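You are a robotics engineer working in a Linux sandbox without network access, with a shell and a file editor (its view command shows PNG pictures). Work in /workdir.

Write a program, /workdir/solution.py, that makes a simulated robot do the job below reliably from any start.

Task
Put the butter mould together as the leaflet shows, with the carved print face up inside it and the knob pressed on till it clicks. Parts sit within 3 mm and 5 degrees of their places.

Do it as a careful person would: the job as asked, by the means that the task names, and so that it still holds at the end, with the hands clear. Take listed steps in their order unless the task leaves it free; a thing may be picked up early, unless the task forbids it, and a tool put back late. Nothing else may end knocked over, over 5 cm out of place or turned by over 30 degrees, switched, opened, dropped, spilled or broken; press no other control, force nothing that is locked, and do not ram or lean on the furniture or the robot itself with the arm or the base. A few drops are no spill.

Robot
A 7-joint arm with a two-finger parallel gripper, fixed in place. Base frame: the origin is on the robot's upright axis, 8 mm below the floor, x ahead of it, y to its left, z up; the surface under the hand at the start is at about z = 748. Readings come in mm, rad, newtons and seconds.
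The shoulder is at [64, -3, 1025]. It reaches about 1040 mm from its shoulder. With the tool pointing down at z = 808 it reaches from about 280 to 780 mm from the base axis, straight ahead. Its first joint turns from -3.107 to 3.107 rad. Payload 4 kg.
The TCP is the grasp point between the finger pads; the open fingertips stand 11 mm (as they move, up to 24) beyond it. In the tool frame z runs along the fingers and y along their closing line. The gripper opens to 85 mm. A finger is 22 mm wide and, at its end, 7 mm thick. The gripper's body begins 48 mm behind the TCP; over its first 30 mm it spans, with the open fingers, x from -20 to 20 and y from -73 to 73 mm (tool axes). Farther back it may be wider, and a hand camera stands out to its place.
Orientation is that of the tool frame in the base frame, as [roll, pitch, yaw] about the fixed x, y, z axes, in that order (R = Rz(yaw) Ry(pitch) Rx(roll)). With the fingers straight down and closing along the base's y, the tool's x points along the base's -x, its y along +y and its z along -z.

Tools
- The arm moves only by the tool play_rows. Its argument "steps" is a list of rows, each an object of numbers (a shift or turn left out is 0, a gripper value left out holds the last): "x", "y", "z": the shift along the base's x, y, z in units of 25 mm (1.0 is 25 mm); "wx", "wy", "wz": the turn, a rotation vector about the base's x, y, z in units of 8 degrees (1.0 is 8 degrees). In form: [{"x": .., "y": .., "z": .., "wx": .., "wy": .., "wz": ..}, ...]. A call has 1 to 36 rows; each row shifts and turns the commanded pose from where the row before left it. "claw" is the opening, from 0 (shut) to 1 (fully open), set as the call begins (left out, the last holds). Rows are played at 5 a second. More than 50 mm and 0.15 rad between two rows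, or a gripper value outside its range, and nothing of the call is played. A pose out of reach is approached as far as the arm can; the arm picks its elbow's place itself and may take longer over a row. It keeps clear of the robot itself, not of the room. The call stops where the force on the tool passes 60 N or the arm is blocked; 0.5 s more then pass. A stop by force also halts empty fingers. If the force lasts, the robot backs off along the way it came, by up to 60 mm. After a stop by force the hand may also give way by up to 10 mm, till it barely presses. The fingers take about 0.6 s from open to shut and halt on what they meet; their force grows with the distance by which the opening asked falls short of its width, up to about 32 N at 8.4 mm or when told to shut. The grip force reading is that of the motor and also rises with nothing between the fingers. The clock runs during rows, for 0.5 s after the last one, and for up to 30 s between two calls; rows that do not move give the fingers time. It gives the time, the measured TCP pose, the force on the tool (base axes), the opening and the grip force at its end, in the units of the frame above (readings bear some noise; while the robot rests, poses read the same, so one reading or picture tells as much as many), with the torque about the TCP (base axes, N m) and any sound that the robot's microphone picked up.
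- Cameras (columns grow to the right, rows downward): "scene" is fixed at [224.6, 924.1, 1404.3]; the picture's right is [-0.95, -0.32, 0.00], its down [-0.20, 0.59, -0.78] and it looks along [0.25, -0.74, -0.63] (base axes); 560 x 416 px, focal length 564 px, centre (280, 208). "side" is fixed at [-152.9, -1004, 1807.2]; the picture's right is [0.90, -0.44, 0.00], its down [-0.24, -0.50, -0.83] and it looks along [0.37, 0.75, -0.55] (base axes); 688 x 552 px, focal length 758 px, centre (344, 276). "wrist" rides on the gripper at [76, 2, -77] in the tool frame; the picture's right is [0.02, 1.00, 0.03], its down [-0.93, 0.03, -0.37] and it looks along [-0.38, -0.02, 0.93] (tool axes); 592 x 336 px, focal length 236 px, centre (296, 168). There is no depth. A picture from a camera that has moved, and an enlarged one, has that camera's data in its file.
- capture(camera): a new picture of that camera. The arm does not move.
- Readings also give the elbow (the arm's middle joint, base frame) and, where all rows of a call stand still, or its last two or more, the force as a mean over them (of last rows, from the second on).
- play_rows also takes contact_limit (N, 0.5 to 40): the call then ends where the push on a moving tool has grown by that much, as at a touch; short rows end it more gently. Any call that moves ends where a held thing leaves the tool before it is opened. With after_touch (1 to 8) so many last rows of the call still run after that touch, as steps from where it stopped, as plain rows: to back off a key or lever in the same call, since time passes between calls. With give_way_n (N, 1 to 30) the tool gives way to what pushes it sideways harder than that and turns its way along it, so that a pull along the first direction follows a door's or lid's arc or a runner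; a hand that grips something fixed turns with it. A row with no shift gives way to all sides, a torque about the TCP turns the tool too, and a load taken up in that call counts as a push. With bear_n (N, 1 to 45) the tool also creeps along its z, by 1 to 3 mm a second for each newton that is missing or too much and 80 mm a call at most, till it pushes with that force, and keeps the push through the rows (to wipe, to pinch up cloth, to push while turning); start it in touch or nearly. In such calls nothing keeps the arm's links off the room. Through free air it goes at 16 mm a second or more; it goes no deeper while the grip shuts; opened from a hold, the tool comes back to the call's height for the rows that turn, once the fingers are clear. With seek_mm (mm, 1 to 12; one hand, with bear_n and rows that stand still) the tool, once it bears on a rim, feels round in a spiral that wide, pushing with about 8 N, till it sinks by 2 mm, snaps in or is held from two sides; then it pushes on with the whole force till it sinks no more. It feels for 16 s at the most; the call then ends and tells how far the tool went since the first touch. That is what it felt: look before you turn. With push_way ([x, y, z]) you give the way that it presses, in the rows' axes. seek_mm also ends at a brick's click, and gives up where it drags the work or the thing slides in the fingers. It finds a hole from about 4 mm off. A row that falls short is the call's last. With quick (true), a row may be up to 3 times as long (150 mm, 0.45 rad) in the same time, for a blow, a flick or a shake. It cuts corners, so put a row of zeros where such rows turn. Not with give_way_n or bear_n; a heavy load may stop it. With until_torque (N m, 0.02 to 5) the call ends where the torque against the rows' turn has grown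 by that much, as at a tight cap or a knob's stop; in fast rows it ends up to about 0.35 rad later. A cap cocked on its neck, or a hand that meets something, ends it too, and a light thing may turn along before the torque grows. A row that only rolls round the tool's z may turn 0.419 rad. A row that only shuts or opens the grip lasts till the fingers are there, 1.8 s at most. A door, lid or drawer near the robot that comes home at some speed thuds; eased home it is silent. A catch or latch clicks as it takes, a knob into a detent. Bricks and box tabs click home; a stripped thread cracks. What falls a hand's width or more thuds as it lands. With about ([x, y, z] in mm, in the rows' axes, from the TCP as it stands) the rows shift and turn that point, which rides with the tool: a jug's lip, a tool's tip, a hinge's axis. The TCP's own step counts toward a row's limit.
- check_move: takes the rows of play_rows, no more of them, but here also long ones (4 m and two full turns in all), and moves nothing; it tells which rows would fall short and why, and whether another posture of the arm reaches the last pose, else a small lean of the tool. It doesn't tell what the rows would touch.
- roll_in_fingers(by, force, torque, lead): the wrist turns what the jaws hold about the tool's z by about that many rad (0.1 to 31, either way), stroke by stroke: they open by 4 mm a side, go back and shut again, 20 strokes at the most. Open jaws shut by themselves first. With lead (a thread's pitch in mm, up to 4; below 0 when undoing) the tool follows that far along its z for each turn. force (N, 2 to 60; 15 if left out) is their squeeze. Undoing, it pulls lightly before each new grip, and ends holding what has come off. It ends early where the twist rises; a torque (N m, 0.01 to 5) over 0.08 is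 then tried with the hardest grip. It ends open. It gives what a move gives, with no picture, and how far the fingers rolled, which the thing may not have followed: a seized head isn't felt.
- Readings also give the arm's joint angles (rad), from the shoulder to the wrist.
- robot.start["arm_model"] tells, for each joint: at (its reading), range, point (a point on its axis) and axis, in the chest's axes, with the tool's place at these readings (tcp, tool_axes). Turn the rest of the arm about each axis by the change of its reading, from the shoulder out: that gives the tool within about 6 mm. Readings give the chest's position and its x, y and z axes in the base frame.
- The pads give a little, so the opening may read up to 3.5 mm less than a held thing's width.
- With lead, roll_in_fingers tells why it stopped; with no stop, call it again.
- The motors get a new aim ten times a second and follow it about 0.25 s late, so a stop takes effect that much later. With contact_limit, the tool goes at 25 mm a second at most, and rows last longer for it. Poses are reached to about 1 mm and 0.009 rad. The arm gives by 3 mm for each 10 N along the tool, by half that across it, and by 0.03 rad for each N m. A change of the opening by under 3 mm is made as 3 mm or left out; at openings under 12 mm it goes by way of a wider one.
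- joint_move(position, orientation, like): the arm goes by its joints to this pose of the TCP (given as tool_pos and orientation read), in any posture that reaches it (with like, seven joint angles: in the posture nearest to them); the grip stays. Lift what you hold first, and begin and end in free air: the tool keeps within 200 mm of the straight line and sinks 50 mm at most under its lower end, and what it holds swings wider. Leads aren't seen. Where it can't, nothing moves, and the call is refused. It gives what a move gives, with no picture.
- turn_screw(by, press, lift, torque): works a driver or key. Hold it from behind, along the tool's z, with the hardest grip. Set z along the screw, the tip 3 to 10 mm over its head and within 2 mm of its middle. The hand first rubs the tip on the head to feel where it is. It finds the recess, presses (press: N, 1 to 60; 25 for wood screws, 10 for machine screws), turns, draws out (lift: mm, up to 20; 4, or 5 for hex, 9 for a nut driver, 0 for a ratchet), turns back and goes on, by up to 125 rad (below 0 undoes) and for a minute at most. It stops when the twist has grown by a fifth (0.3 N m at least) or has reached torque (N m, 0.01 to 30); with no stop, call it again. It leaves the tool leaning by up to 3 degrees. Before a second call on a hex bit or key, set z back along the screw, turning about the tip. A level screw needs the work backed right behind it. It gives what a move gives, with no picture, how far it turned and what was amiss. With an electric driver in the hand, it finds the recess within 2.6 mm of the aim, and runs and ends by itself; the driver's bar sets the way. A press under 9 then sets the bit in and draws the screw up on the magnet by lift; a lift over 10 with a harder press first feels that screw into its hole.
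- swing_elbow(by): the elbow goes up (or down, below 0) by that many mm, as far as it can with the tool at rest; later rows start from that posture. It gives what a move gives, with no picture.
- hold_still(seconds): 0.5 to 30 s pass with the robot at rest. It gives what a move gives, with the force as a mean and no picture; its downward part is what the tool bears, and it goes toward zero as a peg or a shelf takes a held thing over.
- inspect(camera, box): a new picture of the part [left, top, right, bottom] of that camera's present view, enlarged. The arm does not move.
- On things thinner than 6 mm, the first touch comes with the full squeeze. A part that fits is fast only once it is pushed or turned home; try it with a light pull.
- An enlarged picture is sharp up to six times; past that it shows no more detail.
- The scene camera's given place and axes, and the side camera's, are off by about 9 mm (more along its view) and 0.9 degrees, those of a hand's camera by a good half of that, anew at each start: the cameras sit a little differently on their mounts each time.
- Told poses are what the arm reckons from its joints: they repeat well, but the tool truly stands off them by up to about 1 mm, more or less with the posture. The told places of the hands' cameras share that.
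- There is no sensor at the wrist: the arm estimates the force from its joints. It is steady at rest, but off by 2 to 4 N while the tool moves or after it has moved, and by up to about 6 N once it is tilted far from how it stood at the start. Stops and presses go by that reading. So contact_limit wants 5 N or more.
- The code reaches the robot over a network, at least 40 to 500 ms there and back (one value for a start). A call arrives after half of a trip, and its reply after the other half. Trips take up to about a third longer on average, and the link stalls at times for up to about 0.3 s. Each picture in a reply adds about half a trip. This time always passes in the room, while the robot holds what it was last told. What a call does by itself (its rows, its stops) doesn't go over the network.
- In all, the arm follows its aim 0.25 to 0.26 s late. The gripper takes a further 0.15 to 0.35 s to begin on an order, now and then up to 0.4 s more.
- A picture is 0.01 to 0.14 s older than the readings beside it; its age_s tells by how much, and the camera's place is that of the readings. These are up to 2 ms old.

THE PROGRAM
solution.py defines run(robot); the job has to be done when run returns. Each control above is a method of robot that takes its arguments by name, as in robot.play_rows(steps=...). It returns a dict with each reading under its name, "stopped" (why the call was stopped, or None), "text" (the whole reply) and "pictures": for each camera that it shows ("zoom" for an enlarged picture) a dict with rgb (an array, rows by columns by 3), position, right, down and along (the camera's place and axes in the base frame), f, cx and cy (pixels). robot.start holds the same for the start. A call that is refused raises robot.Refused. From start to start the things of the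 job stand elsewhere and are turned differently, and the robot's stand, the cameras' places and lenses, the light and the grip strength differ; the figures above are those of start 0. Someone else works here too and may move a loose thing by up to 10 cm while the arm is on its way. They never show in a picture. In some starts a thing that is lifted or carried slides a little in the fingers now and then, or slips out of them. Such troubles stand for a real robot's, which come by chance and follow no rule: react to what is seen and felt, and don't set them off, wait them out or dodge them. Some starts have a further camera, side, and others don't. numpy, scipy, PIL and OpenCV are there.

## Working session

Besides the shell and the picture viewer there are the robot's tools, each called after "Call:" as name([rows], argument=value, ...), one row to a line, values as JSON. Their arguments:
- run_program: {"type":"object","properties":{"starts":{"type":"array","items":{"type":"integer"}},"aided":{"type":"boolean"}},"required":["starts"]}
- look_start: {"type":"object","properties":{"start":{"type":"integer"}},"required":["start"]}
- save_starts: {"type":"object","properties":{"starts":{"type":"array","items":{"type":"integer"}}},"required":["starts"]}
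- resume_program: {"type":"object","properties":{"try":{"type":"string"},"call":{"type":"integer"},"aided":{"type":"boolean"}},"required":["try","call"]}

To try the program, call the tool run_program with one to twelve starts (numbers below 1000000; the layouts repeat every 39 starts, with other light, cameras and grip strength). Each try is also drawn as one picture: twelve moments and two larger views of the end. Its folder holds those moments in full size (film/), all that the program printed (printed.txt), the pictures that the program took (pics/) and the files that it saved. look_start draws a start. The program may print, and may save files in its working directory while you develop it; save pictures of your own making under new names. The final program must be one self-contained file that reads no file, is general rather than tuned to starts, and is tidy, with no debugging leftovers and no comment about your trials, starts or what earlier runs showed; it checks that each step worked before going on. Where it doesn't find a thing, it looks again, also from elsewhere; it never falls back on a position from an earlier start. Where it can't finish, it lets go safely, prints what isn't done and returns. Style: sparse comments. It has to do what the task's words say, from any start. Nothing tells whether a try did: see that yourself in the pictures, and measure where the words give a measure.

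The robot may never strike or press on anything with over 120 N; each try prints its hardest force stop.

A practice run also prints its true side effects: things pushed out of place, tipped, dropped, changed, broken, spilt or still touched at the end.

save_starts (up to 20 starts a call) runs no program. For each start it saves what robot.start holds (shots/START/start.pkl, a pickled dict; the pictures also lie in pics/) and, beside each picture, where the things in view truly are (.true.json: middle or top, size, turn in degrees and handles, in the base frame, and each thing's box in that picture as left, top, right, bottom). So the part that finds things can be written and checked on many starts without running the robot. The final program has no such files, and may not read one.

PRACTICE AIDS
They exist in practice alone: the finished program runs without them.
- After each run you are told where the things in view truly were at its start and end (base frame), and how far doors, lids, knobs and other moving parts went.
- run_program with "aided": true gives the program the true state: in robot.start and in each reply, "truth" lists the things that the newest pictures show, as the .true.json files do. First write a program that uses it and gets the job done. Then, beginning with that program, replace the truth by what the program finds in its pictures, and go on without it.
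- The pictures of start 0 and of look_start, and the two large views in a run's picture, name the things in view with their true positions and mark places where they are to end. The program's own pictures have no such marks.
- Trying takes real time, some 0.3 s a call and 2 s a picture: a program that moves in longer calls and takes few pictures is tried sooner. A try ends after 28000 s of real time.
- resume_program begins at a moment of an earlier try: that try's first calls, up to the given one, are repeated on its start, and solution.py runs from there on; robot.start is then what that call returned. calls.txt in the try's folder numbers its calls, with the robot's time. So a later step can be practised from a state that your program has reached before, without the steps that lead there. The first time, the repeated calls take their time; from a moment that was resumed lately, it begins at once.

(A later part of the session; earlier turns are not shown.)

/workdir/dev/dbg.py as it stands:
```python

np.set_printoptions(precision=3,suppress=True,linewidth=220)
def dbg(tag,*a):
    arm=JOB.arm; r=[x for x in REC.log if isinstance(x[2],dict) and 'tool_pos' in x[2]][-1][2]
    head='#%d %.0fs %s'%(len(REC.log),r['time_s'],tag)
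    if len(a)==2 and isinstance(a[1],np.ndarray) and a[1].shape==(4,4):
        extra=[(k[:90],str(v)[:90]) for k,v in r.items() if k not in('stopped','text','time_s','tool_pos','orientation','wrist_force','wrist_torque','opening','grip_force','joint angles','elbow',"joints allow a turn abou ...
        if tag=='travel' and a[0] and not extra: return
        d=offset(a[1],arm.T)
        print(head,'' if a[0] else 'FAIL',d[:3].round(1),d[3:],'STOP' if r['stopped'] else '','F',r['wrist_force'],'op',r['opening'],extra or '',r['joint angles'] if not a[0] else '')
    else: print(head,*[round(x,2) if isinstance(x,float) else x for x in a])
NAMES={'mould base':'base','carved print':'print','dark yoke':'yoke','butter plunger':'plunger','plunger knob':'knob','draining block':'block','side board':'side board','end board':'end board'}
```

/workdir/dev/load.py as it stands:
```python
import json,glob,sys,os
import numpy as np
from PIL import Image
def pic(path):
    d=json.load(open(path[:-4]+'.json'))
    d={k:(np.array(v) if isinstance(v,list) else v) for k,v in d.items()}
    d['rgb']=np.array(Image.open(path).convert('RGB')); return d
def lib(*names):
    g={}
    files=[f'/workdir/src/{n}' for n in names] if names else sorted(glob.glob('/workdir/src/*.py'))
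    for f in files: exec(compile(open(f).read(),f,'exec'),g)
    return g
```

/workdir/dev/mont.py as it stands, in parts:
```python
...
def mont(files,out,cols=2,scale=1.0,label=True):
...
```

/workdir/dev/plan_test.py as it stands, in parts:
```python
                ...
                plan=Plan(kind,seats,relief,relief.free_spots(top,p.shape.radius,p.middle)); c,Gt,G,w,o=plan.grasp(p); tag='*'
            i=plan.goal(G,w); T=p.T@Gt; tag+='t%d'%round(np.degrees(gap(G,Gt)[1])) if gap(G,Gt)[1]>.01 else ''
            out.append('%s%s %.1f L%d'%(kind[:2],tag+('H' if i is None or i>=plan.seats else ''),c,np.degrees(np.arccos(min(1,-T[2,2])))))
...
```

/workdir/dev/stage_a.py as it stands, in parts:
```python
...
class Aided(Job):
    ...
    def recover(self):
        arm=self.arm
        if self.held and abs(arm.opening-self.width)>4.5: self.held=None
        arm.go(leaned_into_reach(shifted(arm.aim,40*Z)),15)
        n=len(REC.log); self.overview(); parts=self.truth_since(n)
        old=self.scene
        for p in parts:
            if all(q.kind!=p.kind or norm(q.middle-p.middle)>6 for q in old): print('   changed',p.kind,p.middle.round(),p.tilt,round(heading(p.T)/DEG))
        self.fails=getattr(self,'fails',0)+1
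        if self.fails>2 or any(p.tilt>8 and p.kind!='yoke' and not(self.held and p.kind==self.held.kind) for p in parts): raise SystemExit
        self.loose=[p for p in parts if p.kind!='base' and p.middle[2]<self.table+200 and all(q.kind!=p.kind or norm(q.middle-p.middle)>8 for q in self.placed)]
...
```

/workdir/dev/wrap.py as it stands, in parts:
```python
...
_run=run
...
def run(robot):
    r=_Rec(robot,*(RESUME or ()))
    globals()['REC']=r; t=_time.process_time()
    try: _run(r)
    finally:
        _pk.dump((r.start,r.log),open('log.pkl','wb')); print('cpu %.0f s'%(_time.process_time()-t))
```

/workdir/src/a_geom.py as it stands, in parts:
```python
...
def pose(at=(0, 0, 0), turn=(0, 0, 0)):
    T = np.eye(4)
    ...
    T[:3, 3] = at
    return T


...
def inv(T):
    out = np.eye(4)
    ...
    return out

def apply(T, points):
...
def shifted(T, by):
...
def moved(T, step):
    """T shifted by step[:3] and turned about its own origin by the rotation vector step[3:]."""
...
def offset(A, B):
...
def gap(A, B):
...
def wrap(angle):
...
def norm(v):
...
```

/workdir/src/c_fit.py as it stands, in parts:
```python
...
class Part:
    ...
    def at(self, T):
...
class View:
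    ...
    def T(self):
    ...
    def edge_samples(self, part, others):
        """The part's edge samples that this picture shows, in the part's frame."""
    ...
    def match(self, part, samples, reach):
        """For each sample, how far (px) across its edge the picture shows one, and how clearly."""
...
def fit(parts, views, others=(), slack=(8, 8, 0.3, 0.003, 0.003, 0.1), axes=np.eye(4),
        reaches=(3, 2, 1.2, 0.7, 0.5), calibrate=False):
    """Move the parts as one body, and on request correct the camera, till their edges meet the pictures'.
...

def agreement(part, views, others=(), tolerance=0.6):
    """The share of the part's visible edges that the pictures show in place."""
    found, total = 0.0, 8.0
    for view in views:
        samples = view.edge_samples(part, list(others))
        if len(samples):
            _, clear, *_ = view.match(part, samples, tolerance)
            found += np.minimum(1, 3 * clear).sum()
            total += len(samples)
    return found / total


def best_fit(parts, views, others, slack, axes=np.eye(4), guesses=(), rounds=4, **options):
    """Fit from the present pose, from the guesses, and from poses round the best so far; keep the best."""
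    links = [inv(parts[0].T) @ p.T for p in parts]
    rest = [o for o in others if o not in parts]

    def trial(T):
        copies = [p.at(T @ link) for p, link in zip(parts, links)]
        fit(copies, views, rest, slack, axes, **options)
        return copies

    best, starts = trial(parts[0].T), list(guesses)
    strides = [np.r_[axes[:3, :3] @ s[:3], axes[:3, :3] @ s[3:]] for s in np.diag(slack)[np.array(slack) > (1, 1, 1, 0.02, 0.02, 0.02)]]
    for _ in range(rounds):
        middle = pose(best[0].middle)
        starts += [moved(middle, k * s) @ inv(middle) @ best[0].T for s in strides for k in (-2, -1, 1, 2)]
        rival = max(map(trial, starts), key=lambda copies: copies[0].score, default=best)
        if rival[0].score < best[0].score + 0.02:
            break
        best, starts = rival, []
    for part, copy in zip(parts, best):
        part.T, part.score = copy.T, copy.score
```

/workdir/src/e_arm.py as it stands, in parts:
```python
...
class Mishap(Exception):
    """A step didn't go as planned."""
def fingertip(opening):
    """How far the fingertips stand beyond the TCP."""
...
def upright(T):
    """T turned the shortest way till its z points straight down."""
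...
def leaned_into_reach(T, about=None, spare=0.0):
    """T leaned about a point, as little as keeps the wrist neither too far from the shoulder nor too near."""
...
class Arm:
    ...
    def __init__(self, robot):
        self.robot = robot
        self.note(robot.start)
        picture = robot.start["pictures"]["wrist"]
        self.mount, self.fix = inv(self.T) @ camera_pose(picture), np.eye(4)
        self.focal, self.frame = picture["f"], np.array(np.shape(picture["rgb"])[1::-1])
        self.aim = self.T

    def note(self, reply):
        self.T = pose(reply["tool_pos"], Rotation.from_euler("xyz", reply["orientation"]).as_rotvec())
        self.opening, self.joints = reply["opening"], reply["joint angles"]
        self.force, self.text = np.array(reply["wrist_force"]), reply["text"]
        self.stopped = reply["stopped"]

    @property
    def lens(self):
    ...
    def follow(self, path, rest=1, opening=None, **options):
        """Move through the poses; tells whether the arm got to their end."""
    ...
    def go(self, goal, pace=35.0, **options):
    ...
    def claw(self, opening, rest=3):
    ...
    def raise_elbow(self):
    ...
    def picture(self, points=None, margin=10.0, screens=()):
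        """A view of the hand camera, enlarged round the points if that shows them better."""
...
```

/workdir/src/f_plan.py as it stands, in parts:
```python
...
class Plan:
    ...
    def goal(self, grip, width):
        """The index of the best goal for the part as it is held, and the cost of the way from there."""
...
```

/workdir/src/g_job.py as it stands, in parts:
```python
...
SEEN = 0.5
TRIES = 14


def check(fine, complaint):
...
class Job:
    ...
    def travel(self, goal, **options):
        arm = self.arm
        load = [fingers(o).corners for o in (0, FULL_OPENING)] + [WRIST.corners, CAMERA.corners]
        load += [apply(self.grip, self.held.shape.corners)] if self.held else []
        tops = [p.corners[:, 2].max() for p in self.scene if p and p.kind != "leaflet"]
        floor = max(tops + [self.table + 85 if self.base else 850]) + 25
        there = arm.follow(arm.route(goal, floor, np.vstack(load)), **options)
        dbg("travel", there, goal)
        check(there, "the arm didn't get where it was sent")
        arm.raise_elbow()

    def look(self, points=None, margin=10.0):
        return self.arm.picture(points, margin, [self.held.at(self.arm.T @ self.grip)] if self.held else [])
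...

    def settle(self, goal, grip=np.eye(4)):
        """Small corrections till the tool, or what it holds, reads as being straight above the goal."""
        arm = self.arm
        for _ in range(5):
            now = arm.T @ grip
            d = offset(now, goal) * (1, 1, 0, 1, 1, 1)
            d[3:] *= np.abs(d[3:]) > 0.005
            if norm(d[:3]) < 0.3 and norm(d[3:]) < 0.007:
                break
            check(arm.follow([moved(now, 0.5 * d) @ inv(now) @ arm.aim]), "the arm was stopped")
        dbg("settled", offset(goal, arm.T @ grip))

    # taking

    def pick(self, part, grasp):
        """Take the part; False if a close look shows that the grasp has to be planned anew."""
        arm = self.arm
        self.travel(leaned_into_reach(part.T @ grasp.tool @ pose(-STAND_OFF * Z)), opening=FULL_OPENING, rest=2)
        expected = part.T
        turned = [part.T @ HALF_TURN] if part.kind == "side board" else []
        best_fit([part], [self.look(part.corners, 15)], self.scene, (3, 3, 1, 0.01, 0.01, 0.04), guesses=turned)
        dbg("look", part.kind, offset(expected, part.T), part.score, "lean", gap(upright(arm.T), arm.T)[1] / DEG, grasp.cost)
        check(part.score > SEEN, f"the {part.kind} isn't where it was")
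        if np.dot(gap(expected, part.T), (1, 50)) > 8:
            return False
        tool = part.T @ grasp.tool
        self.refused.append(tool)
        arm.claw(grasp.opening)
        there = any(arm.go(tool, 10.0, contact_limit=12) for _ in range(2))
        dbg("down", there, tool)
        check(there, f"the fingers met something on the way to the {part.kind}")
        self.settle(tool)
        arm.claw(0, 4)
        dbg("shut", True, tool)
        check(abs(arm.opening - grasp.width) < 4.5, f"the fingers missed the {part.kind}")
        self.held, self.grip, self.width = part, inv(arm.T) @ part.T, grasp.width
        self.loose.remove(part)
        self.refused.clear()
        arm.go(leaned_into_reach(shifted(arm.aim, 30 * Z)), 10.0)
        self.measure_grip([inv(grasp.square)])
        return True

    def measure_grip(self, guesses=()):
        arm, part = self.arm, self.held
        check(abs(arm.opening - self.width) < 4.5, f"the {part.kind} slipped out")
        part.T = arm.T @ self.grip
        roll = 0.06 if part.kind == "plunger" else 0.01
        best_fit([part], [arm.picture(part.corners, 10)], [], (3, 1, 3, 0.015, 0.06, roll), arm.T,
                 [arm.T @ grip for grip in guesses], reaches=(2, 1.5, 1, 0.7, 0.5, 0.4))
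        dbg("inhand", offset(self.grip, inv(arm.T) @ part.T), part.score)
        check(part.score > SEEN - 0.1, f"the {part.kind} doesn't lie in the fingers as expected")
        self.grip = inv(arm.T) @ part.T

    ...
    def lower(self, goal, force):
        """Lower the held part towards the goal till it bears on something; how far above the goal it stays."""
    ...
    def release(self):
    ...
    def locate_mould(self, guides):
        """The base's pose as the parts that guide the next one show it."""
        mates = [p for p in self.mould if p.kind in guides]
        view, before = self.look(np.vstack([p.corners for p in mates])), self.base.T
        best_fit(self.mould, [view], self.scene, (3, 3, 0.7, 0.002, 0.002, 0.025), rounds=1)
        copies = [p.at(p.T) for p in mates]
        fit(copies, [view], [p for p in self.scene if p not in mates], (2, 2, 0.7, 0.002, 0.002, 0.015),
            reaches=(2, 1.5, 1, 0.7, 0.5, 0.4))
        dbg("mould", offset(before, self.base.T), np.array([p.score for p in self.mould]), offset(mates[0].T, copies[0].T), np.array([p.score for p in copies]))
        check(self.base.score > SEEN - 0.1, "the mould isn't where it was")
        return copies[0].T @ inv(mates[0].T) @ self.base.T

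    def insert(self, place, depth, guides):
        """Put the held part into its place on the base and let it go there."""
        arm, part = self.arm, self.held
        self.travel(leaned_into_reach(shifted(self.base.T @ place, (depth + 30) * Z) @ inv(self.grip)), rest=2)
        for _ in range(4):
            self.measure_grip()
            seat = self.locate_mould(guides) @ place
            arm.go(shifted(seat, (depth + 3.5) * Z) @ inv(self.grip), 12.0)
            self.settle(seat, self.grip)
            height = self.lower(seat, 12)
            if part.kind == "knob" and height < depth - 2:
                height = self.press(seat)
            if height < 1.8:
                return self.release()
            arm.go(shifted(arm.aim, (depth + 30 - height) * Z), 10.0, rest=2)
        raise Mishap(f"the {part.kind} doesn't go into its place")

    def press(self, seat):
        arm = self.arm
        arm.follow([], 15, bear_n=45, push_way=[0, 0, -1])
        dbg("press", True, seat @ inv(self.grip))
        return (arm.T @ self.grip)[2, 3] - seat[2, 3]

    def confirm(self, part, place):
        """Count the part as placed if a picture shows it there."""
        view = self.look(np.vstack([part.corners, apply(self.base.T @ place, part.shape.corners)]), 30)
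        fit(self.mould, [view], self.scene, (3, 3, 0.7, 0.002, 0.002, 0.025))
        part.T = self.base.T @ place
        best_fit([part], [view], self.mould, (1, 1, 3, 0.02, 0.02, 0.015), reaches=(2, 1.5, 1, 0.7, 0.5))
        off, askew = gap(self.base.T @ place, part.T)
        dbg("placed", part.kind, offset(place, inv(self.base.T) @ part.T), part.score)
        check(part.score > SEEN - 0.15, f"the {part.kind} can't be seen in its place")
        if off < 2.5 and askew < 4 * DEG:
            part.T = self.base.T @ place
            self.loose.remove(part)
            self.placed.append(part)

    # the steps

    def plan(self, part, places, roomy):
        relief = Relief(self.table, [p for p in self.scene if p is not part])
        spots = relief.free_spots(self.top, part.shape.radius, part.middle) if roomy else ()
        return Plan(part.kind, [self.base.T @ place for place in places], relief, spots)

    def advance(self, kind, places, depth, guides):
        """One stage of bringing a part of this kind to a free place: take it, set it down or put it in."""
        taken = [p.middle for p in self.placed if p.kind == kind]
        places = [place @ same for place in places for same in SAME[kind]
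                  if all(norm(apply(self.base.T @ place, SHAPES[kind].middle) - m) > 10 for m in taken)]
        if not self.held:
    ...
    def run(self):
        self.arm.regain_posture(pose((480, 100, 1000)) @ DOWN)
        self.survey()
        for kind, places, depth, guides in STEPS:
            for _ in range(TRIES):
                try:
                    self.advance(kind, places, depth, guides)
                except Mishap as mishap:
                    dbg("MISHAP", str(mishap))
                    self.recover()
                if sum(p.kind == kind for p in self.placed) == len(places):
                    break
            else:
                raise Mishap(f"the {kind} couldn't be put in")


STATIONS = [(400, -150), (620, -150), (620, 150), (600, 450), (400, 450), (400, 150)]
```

```bash
cd /workdir && sed -i 's/i=plan.goal(G,w);/i=plan.goal(G,w)[0];/' dev/plan_test.py; cut -c1-190 runs/015_start4/printed.txt | head -95
```

```text
#25 56s cal [-4.975  1.378 -9.95   0.001  0.002  0.004] 0.91
#27 62s look print [-0.29  -0.408 -1.008 -0.002  0.001 -0.006] 0.94 lean 0.12 0.5
#29 69s down  [-0.8  1.9  0.4] [ 0.001 -0.002 -0.002]  F [-1.0, -1.0, 1.2] op 72.0  
#34 75s settled [ 0.061  1.172  0.905  0.001 -0.002 -0.002]
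#35 77s shut  [-0.   1.1  0.9] [ 0.001 -0.002 -0.002]  F [-1.8, -0.4, 0.7] op 57.6  
#37 78s inhand [-0.429 -1.058  0.523  0.003 -0.003  0.004] 0.94
#39 82s inhand [ 0.211  0.16  -0.286 -0.002 -0.002 -0.002] 0.87
#40 82s mould [ 0.048 -0.094 -0.382  0.    -0.     0.   ] [0.941] [ 0.001 -0.008 -0.027  0.    -0.     0.   ] [0.941]
#46 91s settled [ 0.383  0.287 12.081 -0.001 -0.003 -0.003]
#47 93s lower  [-0.1 -0.6 -0.8] [-0.003  0.001 -0.003]  F [-1.6, -2.6, 4.3] op 57.6  
#51 99s placed print [ 0.219  0.241 -0.793 -0.    -0.001 -0.006] 0.92
#53 104s look side board [-0.488  0.714  0.101  0.007  0.005 -0.002] 0.88 lean 0.24 0.38
#55 111s down  [1.2 1.6 0.8] [-0.003  0.003 -0.006]  F [-2.5, -1.0, 0.8] op 26.4  
#60 117s settled [-0.501  0.401  1.151 -0.003  0.003  0.005]
#61 119s shut  [-0.3  0.3  1.2] [-0.001  0.003  0.003]  F [-1.3, -1.4, 0.4] op 12.0  
#63 121s inhand [-0.948 -0.359  0.334 -0.004 -0.008 -0.002] 0.88
#65 126s inhand [-0.183  0.199  0.127 -0.    -0.005  0.   ] 0.85
#66 126s mould [0.34  0.159 0.278 0.    0.    0.001] [0.902 0.849] [ 0.034 -0.131  0.065  0.    -0.     0.   ] [0.905]
#72 134s settled [-0.209  0.068 13.822 -0.002 -0.    -0.004]
#73 136s lower  [ 0.3 -1.4  4.2] [ 0.002 -0.    -0.004] STOP F [0.7, -2.1, 1.2] op 12.0  
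#74 138s lower  [ 0.4 -1.5  4.1] [ 0.002 -0.    -0.004] STOP F [0.6, -2.0, 1.2] op 12.0  
#76 140s inhand [ 0.616  0.021 -0.645 -0.001  0.029 -0.001] 0.84
#77 140s mould [-0.099 -0.157  0.088  0.     0.    -0.001] [0.929 0.868] [ 0.022 -0.126  0.034  0.    -0.     0.   ] [0.929]
#83 149s settled [-0.405  0.253 13.347  0.    -0.001 -0.002]
#84 151s lower  [-0.1 -0.2  4.8] [ 0.005 -0.001 -0.002] STOP F [-0.3, 0.0, 4.7] op 12.0  
#85 152s lower  [ 0.  -0.3  4.8] [ 0.005 -0.002 -0.002] STOP F [-0.1, 0.0, 3.1] op 12.0  
#87 154s inhand [ 0.816 -0.061 -0.129 -0.001  0.026 -0.001] 0.85
#88 154s mould [ 0.032  0.063 -0.183  0.     0.     0.   ] [0.893 0.856] [ 0.017 -0.261  0.008  0.    -0.     0.   ] [0.89]
#94 163s settled [-0.224 -0.09  12.932 -0.005 -0.001  0.   ]
#95 165s lower  [ 0.5 -0.6  5. ] [ 0.    -0.001  0.   ] STOP F [-3.0, -1.7, 2.3] op 12.0  
#96 167s lower  [ 0.5 -0.7  5. ] [ 0.002 -0.002  0.   ] STOP F [-2.5, -1.9, 2.0] op 12.0  
#98 169s inhand [ 1.015 -0.001 -0.106  0.001  0.032  0.001] 0.68
#99 169s mould [ 0.032  0.1    0.027  0.     0.    -0.   ] [0.913 0.864] [ 0.031 -0.314  0.031  0.    -0.     0.   ] [0.921]
#105 178s settled [ 0.356 -0.438 13.202  0.002 -0.004 -0.001]
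#106 180s lower  [ 0.  -0.6  5. ] [ 0.008 -0.004 -0.002] STOP F [-1.4, -1.5, 1.9] op 12.0  
#107 181s lower  [ 0.1 -0.6  5. ] [ 0.008 -0.004 -0.002] STOP F [-0.7, -1.1, 1.0] op 12.0  
#108 183s MISHAP the side board doesn't go into its place
   changed side board [379. 154. 954.] 28 0
   changed side board [379. 453. 955.] 28 0
   changed side board [579. 453. 954.] 28 0
   changed side board [599. 154. 955.] 28 0
   changed side board [ 598. -146.  954.] 28 0
   changed side board [ 379. -146.  954.] 28 0
#123 212s inhand [ 1.439  0.047 -0.087 -0.     0.031  0.   ] 0.71
#124 212s mould [-0.021  0.01  -0.061  0.     0.     0.   ] [0.919 0.889] [ 0.027 -0.324  0.038  0.    -0.     0.   ] [0.927]
#129 219s settled [-0.029 -0.005 14.025  0.002 -0.001 -0.003]
#130 221s lower  [ 0.1 -0.1  4.8] [ 0.005 -0.004 -0.005] STOP F [-1.9, -0.8, 0.6] op 12.0  
#131 223s lower  [ 0.2 -0.2  4.8] [ 0.005 -0.004 -0.005] STOP F [-1.8, -1.1, 0.4] op 12.0  
#133 225s inhand [ 0.57   0.004 -0.105 -0.001  0.027 -0.002] 0.75
#134 225s mould [-0.029  0.011 -0.199  0.     0.    -0.   ] [0.928 0.883] [ 0.019 -0.315  0.017  0.    -0.     0.   ] [0.928]
#140 234s settled [ 1.047  0.435 12.7    0.    -0.004 -0.003]
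#141 236s lower  [ 0.2 -0.1  5. ] [ 0.004 -0.003 -0.001] STOP F [-0.4, -0.3, 1.3] op 12.0  
#142 237s lower  [ 0.1 -0.2  5. ] [ 0.004 -0.003 -0.001] STOP F [-0.3, -0.8, 1.6] op 12.0  
#144 239s inhand [ 2.27  -0.243  0.138  0.005  0.046 -0.   ] 0.82
#145 239s mould [ 0.21  -0.314  0.287  0.     0.    -0.   ] [0.912 0.895] [ 0.022 -0.253  0.055  0.    -0.     0.   ] [0.925]
#151 249s settled [ 0.053 -0.741 14.108  0.002 -0.003 -0.001]
#152 251s lower  [-0.4 -0.2 -0.8] [-0.001 -0.003 -0.001]  F [-0.7, -1.3, 3.6] op 12.0  
#156 257s placed side board [-0.419 -0.133  0.033  0.     0.004 -0.003] 0.88
#158 265s look side board [ 0.191  0.299  0.247 -0.001  0.    -0.001] 0.9 lean 1.53 0.49
#160 272s down  [ 2.4 -3.1 -0.9] [-0.021  0.013  0.003]  F [-1.7, 0.0, 2.5] op 25.6  
#165 278s settled [-0.416  0.164 -0.297  0.001  0.001 -0.002]
#166 280s shut  [-0.3  0.2 -0.3] [ 0.001  0.001 -0.002]  F [-2.6, -0.5, 1.5] op 12.0  
#168 282s inhand [-0.47   0.197  0.217  0.007 -0.008  0.003] 0.87
#170 286s inhand [-0.867 -0.024 -1.285 -0.002 -0.013 -0.002] 0.89
#171 286s mould [-0.302  0.122  0.564  0.001  0.    -0.001] [0.865 0.828 0.859] [-0.133  0.483  0.023 -0.     0.     0.001] [0.867]
#175 293s MISHAP the arm was stopped
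   changed side board [375. 154. 971.] 18 0
   changed side board [375. 454. 971.] 18 0
   changed side board [575. 454. 971.] 18 0
   changed side board [595. 155. 971.] 18 0
   changed side board [ 594. -145.  971.] 18 0
   changed side board [ 375. -145.  971.] 18 0
#190 321s inhand [ 0.925 -0.138 -1.31  -0.002 -0.005  0.   ] 0.89
#191 321s mould [ 0.1    0.047 -0.185  0.001  0.    -0.   ] [0.821 0.873 0.883] [ 0.001 -0.686  0.013  0.    -0.     0.001] [0.846]
#192 324s settled [-0.139 -0.003 13.275  0.002 -0.    -0.001]
#193 326s lower  [ 0.5  0.2 -0.7] [ 0.    -0.003  0.001]  F [-1.4, 1.6, 6.1] op 12.0  
#197 333s placed side board [ 0.633 -0.116  0.121 -0.003  0.    -0.   ] 0.86
#200 343s look end board [ 0.023 -0.154  0.216  0.002  0.    -0.007] 0.84 lean 0.3 0.23
#202 349s down  [ 0.4 -0.3 -0.1] [-0.009  0.001  0.006]  F [0.5, -1.9, 0.8] op 25.6  
#204 352s settled [ 0.17   0.246  0.234  0.004 -0.002 -0.002]
#205 354s shut  [0.2 0.2 0.2] [ 0.004 -0.002 -0.002]  F [0.4, -1.5, 0.0] op 12.0  
#207 356s inhand [-0.226  0.132  0.881  0.002  0.     0.005] 0.86
#209 361s inhand [-0.086 -0.136 -0.86  -0.003  0.005 -0.001] 0.87
#210 361s mould [-0.046 -0.309 -0.292 -0.    -0.     0.003] [0.892 0.726 0.81  0.934] [-0.214 -0.131 -0.357 -0.001  0.    -0.   ] [0.771 0.935]
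#216 370s settled [-0.286  0.27  63.109  0.    -0.001 -0.002]
#217 375s lower  [0.4 0.4 0.6] [-0.001 -0.006 -0.002]  F [-3.7, -0.9, 7.6] op 12.0  
#221 381s placed end board [-0.058  0.103  0.887 -0.003 -0.001 -0.002] 0.9
#224 388s look end board [ 0.222  0.51  -0.016 -0.001  0.003 -0.001] 0.85 lean 0.41 0.28
#226 394s down  [ 0.5 -0.3 -0.4] [0.002 0.003 0.002]  F [-0.3, 0.4, 0.5] op 25.6  
#231 400s settled [ 0.041  0.33  -0.333  0.002  0.003  0.002]
#232 402s shut  [ 0.7 -0.3  0.2] [0.002 0.001 0.002]  F [-0.7, 0.0, 1.2] op 12.0  
#234 404s inhand [-0.763 -0.397  0.631 -0.002 -0.007 -0.   ] 0.88
#236 409s inhand [ 0.646 -0.353 -0.372  0.004  0.018 -0.001] 0.89
#237 409s mould [-0.043  0.045 -0.244 -0.001 -0.     0.   ] [0.923 0.714 0.901 0.954 0.598] [-0.085 -0.009 -0.127 -0.     0.     0.   ] [0.901 0.959]
#238 412s settled [ 0.05  -0.115 63.196  0.001 -0.003 -0.002]
```

View /workdir/runs/015_start4/film.png

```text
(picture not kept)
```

```bash
cd /workdir && cut -c1-190 runs/015_start4/printed.txt | sed -n 96,118p; cat > dev/pics.py <<'E'
import sys,glob,os,pickle
def picmap(run):
    st,log=pickle.load(open(run+'/log.pkl','rb'))
    files=[f for f in sorted(glob.glob(run+'/pics/*.png'),key=lambda f:int(os.path.basename(f).split('_')[0])) if not os.path.basename(f).startswith('000')]
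    m={}
    for i,(n,kw,r) in enumerate(log):
        if isinstance(r,dict) and r['pictures'] and files: m[i+1]=files.pop(0)
    return m
if __name__=='__main__':
    from mont import mont
    m=picmap(sys.argv[1]); ns=[max(k for k in m if k<=int(n)) for n in sys.argv[4:]]
    mont([m[n] for n in ns],'/tmp/m.png',int(sys.argv[2]),float(sys.argv[3]))
E
python3 dev/pics.py runs/015_start4 3 0.8 65 209 276 277 303 328 329 314 342
```

```text
#239 417s lower  [0.2 0.1 0.1] [ 0.001 -0.008 -0.002]  F [-3.1, -1.7, 7.4] op 12.0  
#243 424s placed end board [-0.076  0.162  1.113 -0.004 -0.001  0.002] 0.91
#245 429s look yoke [ 0.139  0.972 -0.315  0.    -0.003 -0.007] 0.81 lean 0.24 0.48
#247 435s down  [ 0.3 -0.7  0.3] [ 0.002 -0.001 -0.003]  F [-2.4, -0.1, 1.4] op 27.6  
#250 439s settled [ 0.033 -0.166  0.092  0.003  0.001 -0.003]
#251 441s shut  [ 0.2 -0.4  0.7] [ 0.002 -0.001 -0.003]  F [-2.4, 0.6, 1.7] op 14.0  
#253 443s inhand [-0.177  0.066 -0.135 -0.002 -0.025  0.002] 0.87
#255 447s inhand [-0.55  -0.004  1.03  -0.001  0.014 -0.   ] 0.82
#256 447s mould [ 0.07   0.156 -0.051  0.001 -0.    -0.   ] [0.856 0.702 0.884 0.935 0.8   0.908] [-0.081  0.216 -0.058  0.001 -0.    -0.001] [0.897 0.943]
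#262 456s settled [ 0.189  0.336 36.473  0.     0.002 -0.003]
#263 460s lower  [ 0.2 -0.5 -0. ] [-0.     0.004 -0.003]  F [-2.4, -1.1, 3.0] op 14.0  
#267 466s placed yoke [-0.089 -0.289 -1.897  0.002 -0.004 -0.005] 0.77
#269 471s look yoke [-0.417  0.835 -0.19  -0.001 -0.     0.006] 0.91 lean 14.78 1.1
#271 477s down  [ 0.3 -0.1  0.8] [-0.002  0.003  0.002]  F [-0.8, 0.6, 0.9] op 27.6  
#271 477s settled [ 0.284 -0.055  0.801 -0.002  0.003  0.002]
#272 480s shut  [ 0.4 -0.2  1.1] [-0.002  0.003  0.002]  F [-0.7, 0.6, 1.0] op 14.0  
#274 481s inhand [-1.781  0.022  1.666  0.    -0.033 -0.   ] 0.7
#276 487s inhand [-1.859 -0.065 -0.784  0.    -0.046 -0.001] 0.68
#277 487s mould [ 0.14  -0.241 -0.558  0.     0.    -0.   ] [0.886 0.325 0.92  0.894 0.589 0.6   0.876] [-0.072  0.644 -0.069  0.     0.     0.   ] [0.961 0.932]
#283 496s settled [ 0.402  0.281 37.335 -0.003  0.002  0.002]
#284 499s lower  [0.7 0.5 5.3] [ 0.002 -0.016 -0.003] STOP F [-2.7, -1.7, 1.4] op 14.0  
#285 501s lower  [ 1.3  0.2 -1.8] [ 0.    -0.017 -0.002]  F [-3.3, -2.9, 2.0] op 14.0  
#289 507s placed yoke [-0.201  0.167  0.894 -0.004 -0.003 -0.001] 0.91
```

View /tmp/m.png

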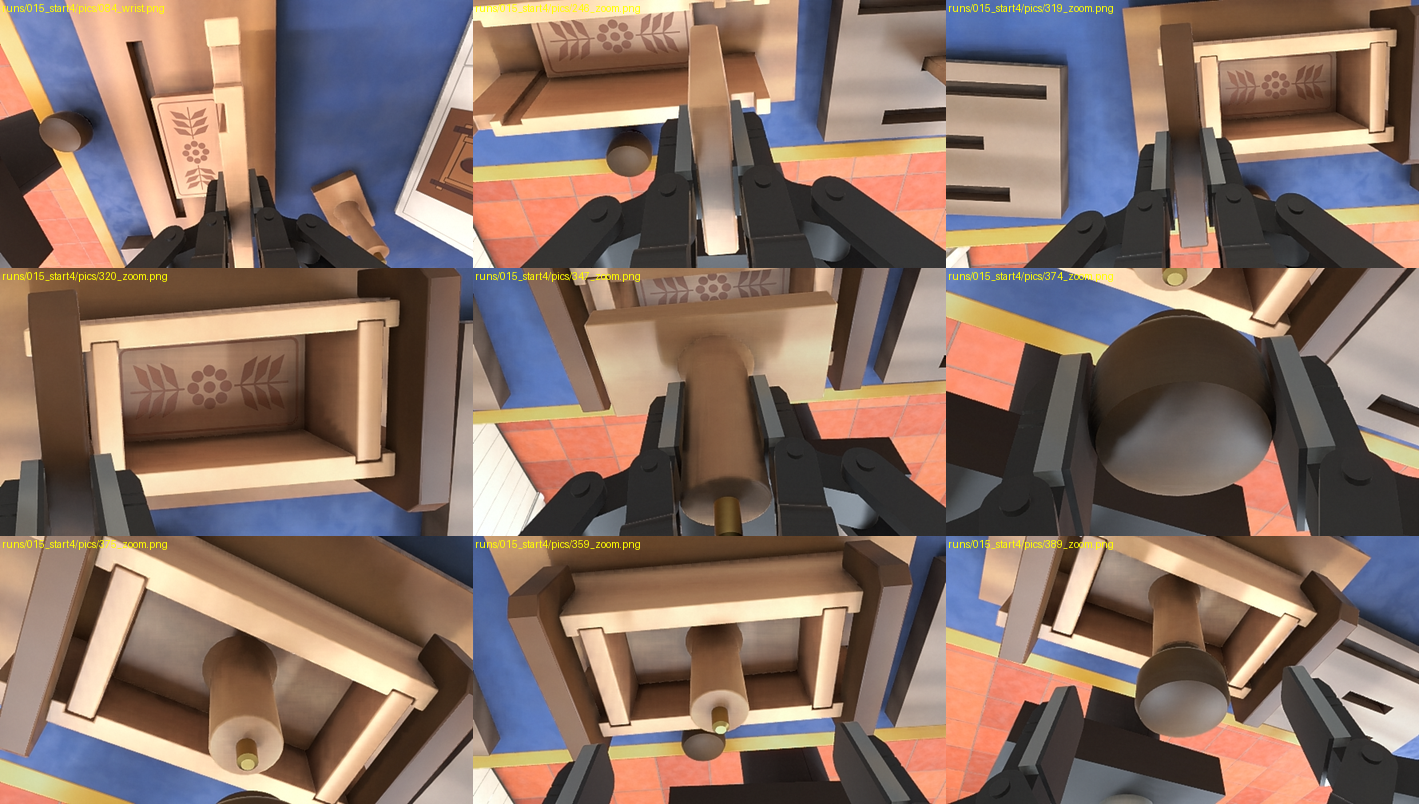

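```bash
cd /workdir && python3 - <<'E'
p='src/c_fit.py'; s=open(p).read()
a=s.index("def agreement(")
s=s[:a]+'''def agreement(part, views, others=(), tolerance=0.6):
    """The share of the part's visible edges that the pictures show in place; rare directions count more."""
    found, total = 0.0, 1.0
    for view in views:
        samples = view.edge_samples(part, list(others))
        if len(samples):
            _, clear, *_ = view.match(part, samples, tolerance)
            weight = (10 + ((samples[:, 3:] @ samples[:, 3:].T) ** 2 > 0.8).sum(1)) ** -0.5
            found += weight @ np.minimum(1, 3 * clear)
            total += weight.sum()
    return found / total


def best_fit(parts, views, others, slack, strides, axes=np.eye(4), guesses=(), rounds=4, margin=0.03, **options):
    """Fit from the present pose; take a fit from a guess or some strides away if that is clearly better."""
    links = [inv(parts[0].T) @ p.T for p in parts]
    rest = [o for o in others if o not in parts]

    def trial(T, slack):
        copies = [p.at(T @ link) for p, link in zip(parts, links)]
        fit(copies, views, rest, slack, axes, **options)
        return copies

    def top(trials):
        return max(trials, key=lambda copies: copies[0].score)

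    best = top(trial(T, slack) for T in [parts[0].T, *guesses])
    steps = [k * np.r_[axes[:3, :3] @ s[:3], axes[:3, :3] @ s[3:]]
             for s in np.diag(strides) if s.any() for k in (-2, -1, 1, 2)] + [np.zeros(6)]
    for _ in range(rounds):
        middle = pose(best[0].middle)
        rival = top(trial(moved(middle, step) @ inv(middle) @ best[0].T, np.maximum(slack, strides)) for step in steps)
        dbg("rival", offset(best[0].T, rival[0].T), best[0].score, rival[0].score)
        if rival[0].score < best[0].score + margin:
            break
        best, margin = rival, 0.01
    for part, copy in zip(parts, best):
        part.T, part.score = copy.T, copy.score
'''
open(p,'w').write(s)

p='src/e_arm.py'; s=open(p).read()
s=s.replace('''        self.aim = self.T

    def note''','''        self.aim, self.clicked = self.T, False

    def note''')
s=s.replace('''        self.stopped = reply["stopped"]
''','''        self.stopped = reply["stopped"]
        self.clicked |= any(sound in str(reply.get("heard")) for sound in ("snap", "click"))
''')
s=s.replace("        self.note(robot.start)\n","        self.clicked = False\n        self.note(robot.start)\n").replace("self.aim, self.clicked = self.T, False","self.aim = self.T")
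open(p,'w').write(s)

p='src/g_job.py'; s=open(p).read()
s=s.replace('''        arm.raise_elbow()
''','''        arm.raise_elbow()
        arm.aim = arm.T
''')
a=s.index("    def settle("); b=s.index("    # taking")
s=s[:a]+'''    def settle(self, goal, grip=np.eye(4), within=0.4):
        """Small corrections till the tool, or what it holds, reads as being straight above the goal."""
        arm, before = self.arm, np.inf
        for _ in range(5):
            now = arm.T @ grip
            d = offset(now, goal) * (1, 1, 0, 1, 1, 1)
            d[3:] *= np.abs(d[3:]) > 0.005
            miss = max(norm(d[:3]), 60 * norm(d[3:]))
            if miss < within:
                break
            gain, before = 0.6 if miss < 0.75 * before else 0.9, miss
            check(arm.follow([moved(now, gain * d) @ inv(now) @ arm.aim]), "the arm was stopped")
        dbg("settled", offset(goal, arm.T @ grip), _)

'''+s[b:]
s=s.replace('''(3, 3, 1, 0.01, 0.01, 0.04), guesses=turned)''','''(3, 3, 0.7, 0.002, 0.002, 0.04),
                 (3, 3, 3, 0.03, 0.03, 0.04), guesses=turned)''')
s=s.replace("        self.settle(tool)\n","        self.settle(tool, within=0.9)\n")
s=s.replace('''        roll = 0.06 if part.kind == "plunger" else 0.01
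        best_fit([part], [arm.picture(part.corners, 10)], [], (3, 1, 3, 0.015, 0.06, roll), arm.T,
                 [arm.T @ grip for grip in guesses], reaches=(2, 1.5, 1, 0.7, 0.5, 0.4))
''','''        roll = 0.06 * (part.kind in ("plunger", "knob"))
        view = arm.picture(part.corners, 10)
        dbg("keep", part.kind, part.T, arm.T, arm.opening, arm.fix)
        best_fit([part], [view], [], (0.5, 1, 0.4, 0.006, 0.003, 0.008), (3, 0, 3, 0, 0.05, roll), arm.T,
                 [arm.T @ grip for grip in guesses if max(gap(grip, self.grip)) > 2.5 or gap(grip, self.grip)[1] > 0.03],
                 margin=0.06, reaches=(2, 1.5, 1, 0.7, 0.5, 0.4))
''')
s=s.replace('''(3, 3, 0.7, 0.002, 0.002, 0.025), rounds=1)''','''(3, 3, 0.7, 0.002, 0.002, 0.025), (3, 3, 0, 0, 0, 0.025), rounds=1)''')
s=s.replace('''(1, 1, 3, 0.02, 0.02, 0.015), reaches=''','''(1, 1, 0.5, 0.01, 0.01, 0.015), (0, 0, 3, 0.04, 0.04, 0), reaches=''')
a=s.index("            height = self.lower(seat, 12)"); b=s.index("    def confirm(")
s=s[:a]+'''            height = self.lower(seat, 12)
            home = 4.0 if part.kind == "knob" else 1.8
            for _ in range(3):
                if height > home and self.rub_in(seat):
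                    height = self.lower(seat, 12)
                else:
                    break
            if height <= home:
                return self.release()
            arm.go(shifted(arm.aim, (depth + 30 - height) * Z), 10.0, rest=2)
            arm.aim = arm.T
        raise Mishap(f"the {part.kind} doesn't go into its place")

    def rub_in(self, seat):
        """Bear lightly on a part that has caught on a rim and move it to and fro; tells whether it sank."""
        arm = self.arm
        centre, height = shifted(arm.aim, (arm.T[2, 3] - arm.aim[2, 3] - 2.5) * Z), arm.T[2, 3]
        for x, y in STROKES:
            arm.go(shifted(centre, seat[:3, :3] @ (x, y, 0)), 1.5)
            dbg("rub %s %s" % (x, y), True, seat @ inv(self.grip))
            if height - arm.T[2, 3] > 1.6 or arm.stopped:
                break
        return height - arm.T[2, 3] > 1.6

    def press_knob(self):
        """Press on the knob with the shut fingertips till it clicks."""
        arm, knob = self.arm, self.placed[-1]
        touch = upright(arm.aim)
        touch[:3, 3] = apply(knob.T, (KNOB_TOP + fingertip(0)) * Z)
        arm.claw(0)
        for _ in range(3):
            if arm.clicked:
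                break
            arm.go(shifted(touch, 10 * Z), 15.0)
            self.settle(touch, within=0.9)
            arm.go(shifted(arm.aim, -13 * Z), 4.0, contact_limit=10)
            dbg("touch", True, touch)
            for force in (25, 45):
                if not arm.clicked:
                    arm.follow([], 12, bear_n=force)
                    dbg("press", True, touch)
            arm.aim = arm.T
            if not arm.clicked:
                arm.go(shifted(arm.aim, -3.5 * Z), 1.0, rest=4)
                dbg("harder", True, touch)
            arm.go(shifted(arm.aim, 45 * Z), 15.0)
            arm.aim = arm.T
        return arm.clicked

'''+s[b:]
s=s.replace('''        arm, part = self.arm, self.held
        self.travel(leaned_into_reach(shifted(self.base.T @ place, (depth + 30)''','''        arm, part = self.arm, self.held
        arm.clicked = False
        self.travel(leaned_into_reach(shifted(self.base.T @ place, (depth + 30)''')
s=s.replace('''                raise Mishap(f"the {kind} couldn't be put in")
''','''                raise Mishap(f"the {kind} couldn't be put in")
        check(self.press_knob(), "the knob didn't click")
''')
s=s.replace('''TRIES = 14
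''','''TRIES = 14
STROKES = [(2, 0), (-2, 0), (0, 1.6), (0, -1.6), (3.5, 0), (-3.5, 0), (-2, 2.6), (2, 2.6), (2, -2.6), (-2, -2.6)]
''')
s=s.replace("if off < 2.5 and","if off < 3 and")
open(p,'w').write(s)
p='src/b_parts.py'; s=open(p).read()
s=s.replace("PEG = [","KNOB_TOP = 32.0\nPEG = [")
open(p,'w').write(s)
p='dev/dbg.py'; s=open(p).read()
s=s.replace("    arm=JOB.arm;","    if tag=='keep': return KEEP.append((len(REC.log),)+a)\n    if tag=='rival' and a[2]<a[1]+.02: return\n    arm=JOB.arm;").replace("def dbg(","KEEP=[]\ndef dbg(")
open(p,'w').write(s)
p='dev/wrap.py'; s=open(p).read()
s=s.replace("print('cpu","_pk.dump(KEEP,open('keep.pkl','wb')); print('cpu").replace("    try: _run(r)","    import contextlib,io,sys\n    out=io.StringIO()\n    try:\n        with contextlib.redirect_stdout(out if robot is not None else sys.stdout): _run(r)")
s=s.replace("    finally:\n","    finally:\n        open('log.txt','w').write(out.getvalue()); print('\\n'.join(l[:150] for l in out.getvalue().splitlines() if not l.startswith('#') or 'MISHAP' in l or 'FAIL' in l)[-900:])\n")
open(p,'w').write(s)
p='dev/stage_a.py'; s=open(p).read()
s=s.replace("        old=self.scene\n","        old=self.scene; parts=[p for p in parts if p.middle[2]<self.table+150]\n")
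open(p,'w').write(s)
E
dev/build.sh dev/dbg.py dev/stage_a.py dev/wrap.py
```

```text
(no output)
```

Call:
run_program(starts=[0,1,2,3,5,6], aided=true)

```text
start 0: the program ran to its end; ended at 97 s after 51 calls; force stops 0; side effects: none; picture: runs/016_start0/film.png
truly, at the start (base frame, mm): mould base middle [458.0, 288.0, 770.0], turned 7.0 degrees; carved print middle [686.0, 369.0, 756.0], turned 127.0 degrees; side board middle [571.0, 528.0, 792.0], turned 98.0 degrees; end board middle [517.0, 520.0, 787.0], turned -84.0 degrees; dark yoke middle [390.0, 458.0, 771.0], turned 99.0 degrees; side board middle [522.0, -85.0, 792.0], turned -87.0 degrees; end board middle [467.0, -87.0, 787.0], turned 93.0 degrees; dark yoke middle [492.0, 144.0, 771.0], turned -11.0 degrees; butter plunger middle [634.0, -4.0, 791.0], turned -96.0 degrees; plunger knob middle [708.0, 152.0, 764.0], turned 163.0 degrees; draining block middle [467.0, -87.0, 759.0], turned -87.0 degrees
truly, at the end (base frame, mm): mould base middle [458.0, 288.0, 770.0], turned 7.0 degrees; carved print middle [454.0, 304.0, 796.0], turned -173.0 degrees; side board middle [571.0, 528.0, 792.0], turned 98.0 degrees; end board middle [517.0, 520.0, 787.0], turned -84.0 degrees; dark yoke middle [390.0, 458.0, 771.0], turned 99.0 degrees; side board middle [522.0, -85.0, 792.0], turned -87.0 degrees; end board middle [467.0, -87.0, 787.0], turned 93.0 degrees; dark yoke middle [492.0, 144.0, 771.0], turned -11.0 degrees; butter plunger middle [634.0, -4.0, 791.0], turned -96.0 degrees; plunger knob middle [708.0, 152.0, 764.0], turned 163.0 degrees; draining block middle [467.0, -87.0, 759.0], turned -87.0 degrees
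#38 78s MISHAP the arm was stopped
   changed print [454. 304. 788.] 16 -173
GAVE UP 
cpu 2 s

start 1: the program ran to its end; ended at 430 s after 243 calls; force stops 0; side effects: none; picture: runs/016_start1/film.png
truly, at the start (base frame, mm): mould base middle [561.0, 112.0, 754.0], turned 84.0 degrees; carved print middle [770.0, 286.0, 740.0], turned 81.0 degrees; side board middle [636.0, 394.0, 776.0], turned 76.0 degrees; end board middle [583.0, 408.0, 771.0], turned 75.0 degrees; dark yoke middle [456.0, 387.0, 755.0], turned 69.0 degrees; side board middle [663.0, -161.0, 776.0], turned -88.0 degrees; end board middle [608.0, -163.0, 771.0], turned -90.0 degrees; dark yoke middle [476.0, -146.0, 755.0], turned -73.0 degrees; butter plunger middle [755.0, 151.0, 775.0], turned 86.0 degrees; plunger knob middle [673.0, 50.0, 748.0], turned 77.0 degrees; draining block middle [608.0, -163.0, 743.0], turned -88.0 degrees
truly, at the end (base frame, mm): mould base middle [561.0, 112.0, 754.0], turned 84.0 degrees; carved print middle [561.0, 112.0, 776.0], turned 84.0 degrees; side board middle [525.0, 116.0, 793.0], turned -96.0 degrees; end board middle [554.0, 52.0, 798.0], turned -7.0 degrees; dark yoke middle [552.0, 32.0, 819.0], turned -6.0 degrees; side board middle [597.0, 108.0, 793.0], turned 84.0 degrees; end board middle [568.0, 173.0, 798.0], turned -6.0 degrees; dark yoke middle [570.0, 193.0, 819.0], turned -6.0 degrees; butter plunger middle [561.0, 113.0, 827.0], turned -96.0 degrees; plunger knob middle [561.0, 113.0, 876.0], turned 78.0 degrees; draining block middle [608.0, -163.0, 743.0], turned -88.0 degrees; draining block middle [583.0, 408.0, 743.0], turned -104.0 degrees; leaflet middle [955.0, 223.0, 865.0],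 turned -86.0 degrees
DONE
cpu 29 s

start 2: the program ran to its end; ended at 412 s after 245 calls; force stops 0; side effects: none; picture: runs/016_start2/film.png
truly, at the start (base frame, mm): mould base middle [497.0, 197.0, 770.0], turned -86.0 degrees; carved print middle [651.0, 402.0, 756.0], turned -92.0 degrees; side board middle [544.0, 478.0, 792.0], turned 88.0 degrees; end board middle [489.0, 479.0, 787.0], turned 88.0 degrees; dark yoke middle [349.0, 526.0, 771.0], turned -91.0 degrees; side board middle [616.0, -123.0, 792.0], turned -84.0 degrees; end board middle [562.0, -129.0, 787.0], turned 96.0 degrees; dark yoke middle [408.0, -114.0, 771.0], turned 68.0 degrees; butter plunger middle [645.0, 136.0, 791.0], turned 91.0 degrees; plunger knob middle [402.0, 19.0, 764.0], turned 140.0 degrees; draining block middle [562.0, -129.0, 759.0], turned -84.0 degrees
truly, at the end (base frame, mm): mould base middle [497.0, 197.0, 770.0], turned -86.0 degrees; carved print middle [497.0, 197.0, 792.0], turned -86.0 degrees; side board middle [533.0, 200.0, 809.0], turned 94.0 degrees; end board middle [501.0, 136.0, 814.0], turned 4.0 degrees; dark yoke middle [503.0, 117.0, 835.0], turned -176.0 degrees; side board middle [461.0, 195.0, 809.0], turned -86.0 degrees; end board middle [492.0, 258.0, 814.0], turned -176.0 degrees; dark yoke middle [491.0, 278.0, 835.0], turned 4.0 degrees; butter plunger middle [498.0, 197.0, 843.0], turned 94.0 degrees; plunger knob middle [498.0, 197.0, 892.0], turned -176.0 degrees; draining block middle [489.0, 479.0, 759.0], turned -92.0 degrees; draining block middle [561.0, -129.0, 759.0], turned -84.0 degrees; leaflet middle [874.0, 174.0, 880.0], turned -83.0 degrees
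DONE
cpu 26 s

start 3: the program ran to its end; ended at 680 s after 352 calls; force stops 0; side effects: mould end0 is still touched; picture: runs/016_start3/film.png
truly, at the start (base frame, mm): mould base middle [450.0, 115.0, 760.0], turned -92.0 degrees; carved print middle [639.0, 273.0, 746.0], turned 11.0 degrees; side board middle [503.0, 437.0, 782.0], turned 106.0 degrees; end board middle [450.0, 422.0, 777.0], turned -74.0 degrees; dark yoke middle [397.0, 406.0, 771.0], turned 106.0 degrees; side board middle [586.0, -169.0, 782.0], turned -84.0 degrees; end board middle [532.0, -175.0, 777.0], turned -86.0 degrees; dark yoke middle [477.0, -181.0, 771.0], turned 96.0 degrees; butter plunger middle [727.0, -184.0, 782.0], turned -29.0 degrees; plunger knob middle [705.0, 65.0, 754.0], turned -94.0 degrees; draining block middle [450.0, 422.0, 749.0], turned -74.0 degrees
truly, at the end (base frame, mm): mould base middle [450.0, 115.0, 760.0], turned -92.0 degrees; carved print middle [450.0, 115.0, 782.0], turned 87.0 degrees; side board middle [486.0, 121.0, 804.0], turned 88.0 degrees; end board middle [370.0, 135.0, 1016.0], turned 180.0 degrees; dark yoke middle [397.0, 406.0, 771.0], turned 106.0 degrees; side board middle [414.0, 123.0, 804.0], turned -92.0 degrees; end board middle [532.0, -175.0, 777.0], turned -86.0 degrees; dark yoke middle [477.0, -181.0, 771.0], turned 96.0 degrees; butter plunger middle [727.0, -184.0, 782.0], turned -29.0 degrees; plunger knob middle [705.0, 65.0, 754.0], turned -94.0 degrees; draining block middle [450.0, 422.0, 749.0], turned -74.0 degrees
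#89 201s travel FAIL [  1.2 280.7  -4.3] [ 0.004 -0.002  1.441] STOP F [0.5, 1.2, 1.2] op 0.0 [('heard', 'thud'), ('stopped in row 7', 'the held thing
#89 201s MISHAP the arm didn't get where it was sent
   changed end board [449. 380. 790.] 0 -88
#213 433s MISHAP the end board doesn't go into its place
   changed side board [486. 120. 799.] 3 88
   changed side board [415. 123. 799.] 3 -92
#336 652s MISHAP the end board doesn't go into its place
   changed side board [486. 121. 799.] 3 88
   changed side board [414. 123. 799.] 3 -92
GAVE UP 
cpu 28 s

start 5: the program ran to its end; ended at 478 s after 267 calls; force stops 0; side effects: mould knob is still touched; picture: runs/016_start5/film.png
truly, at the start (base frame, mm): mould base middle [537.0, 168.0, 764.0], turned -84.0 degrees; carved print middle [728.0, 393.0, 750.0], turned -4.0 degrees; side board middle [536.0, 478.0, 786.0], turned 103.0 degrees; end board middle [482.0, 465.0, 781.0], turned 103.0 degrees; dark yoke middle [392.0, 169.0, 766.0], turned 87.0 degrees; side board middle [631.0, -127.0, 786.0], turned -77.0 degrees; end board middle [578.0, -139.0, 781.0], turned -79.0 degrees; dark yoke middle [440.0, -62.0, 766.0], turned 78.0 degrees; butter plunger middle [716.0, 32.0, 786.0], turned 87.0 degrees; plunger knob middle [686.0, 292.0, 758.0], turned 141.0 degrees; draining block middle [482.0, 465.0, 753.0], turned -77.0 degrees
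truly, at the end (base frame, mm): mould base middle [537.0, 168.0, 764.0], turned -84.0 degrees; carved print middle [537.0, 168.0, 786.0], turned 96.0 degrees; side board middle [573.0, 171.0, 804.0], turned 96.0 degrees; end board middle [543.0, 107.0, 808.0], turned 6.0 degrees; dark yoke middle [545.0, 87.0, 830.0], turned 6.0 degrees; side board middle [501.0, 164.0, 803.0], turned -84.0 degrees; end board middle [531.0, 228.0, 808.0], turned 6.0 degrees; dark yoke middle [529.0, 248.0, 830.0], turned 6.0 degrees; butter plunger middle [538.0, 168.0, 838.0], turned 96.0 degrees; plunger knob middle [414.0, -125.0, 1016.0], turned 119.0 degrees; draining block middle [577.0, -139.0, 753.0], turned -77.0 degrees
#197 382s MISHAP the mould isn't where it was
#214 406s MISHAP the mould isn't where it was
#251 456s MISHAP the mould isn't where it was
GAVE UP 
cpu 32 s

start 6: the program ran to its end; ended at 598 s after 341 calls; force stops 0; side effects: mould knob is still touched; picture: runs/016_start6/film.png
truly, at the start (base frame, mm): mould base middle [489.0, 154.0, 762.0], turned -73.0 degrees; carved print middle [666.0, 325.0, 748.0], turned 117.0 degrees; side board middle [556.0, 436.0, 784.0], turned 89.0 degrees; end board middle [501.0, 437.0, 779.0], turned 89.0 degrees; dark yoke middle [366.0, 441.0, 763.0], turned 104.0 degrees; side board middle [602.0, -125.0, 784.0], turned -94.0 degrees; end board middle [547.0, -120.0, 779.0], turned 86.0 degrees; dark yoke middle [365.0, 59.0, 763.0], turned 109.0 degrees; butter plunger middle [686.0, 89.0, 783.0], turned -92.0 degrees; plunger knob middle [673.0, 198.0, 756.0], turned -132.0 degrees; draining block middle [547.0, -120.0, 751.0], turned -94.0 degrees
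truly, at the end (base frame, mm): mould base middle [489.0, 155.0, 762.0], turned -73.0 degrees; carved print middle [489.0, 155.0, 784.0], turned 107.0 degrees; side board middle [524.0, 166.0, 801.0], turned 107.0 degrees; end board middle [507.0, 97.0, 806.0], turned 17.0 degrees; dark yoke middle [513.0, 78.0, 827.0], turned 17.0 degrees; side board middle [455.0, 144.0, 801.0], turned -73.0 degrees; end board middle [471.0, 213.0, 806.0], turned -163.0 degrees; dark yoke middle [465.0, 233.0, 827.0], turned -163.0 degrees; butter plunger middle [490.0, 156.0, 835.0], turned -73.0 degrees; plunger knob middle [398.0, -152.0, 1013.0], turned -153.0 degrees; draining block middle [547.0, -120.0, 751.0], turned -94.0 degrees
#72 144s travel FAIL [ 2.1  1.8 12.1] [ 0.001 -0.01   0.004]  F [1.2, -2.4, 23.0] op 12.0  [0.539, 0.475, 0.244, 1.857, -0.136, 0.82, -1.496]
#72 144s MISHAP the arm didn't get where it was sent
#173 294s MISHAP the side board doesn't go into its place
#328 576s MISHAP the mould isn't where it was
GAVE UP 
cpu 29 s
```

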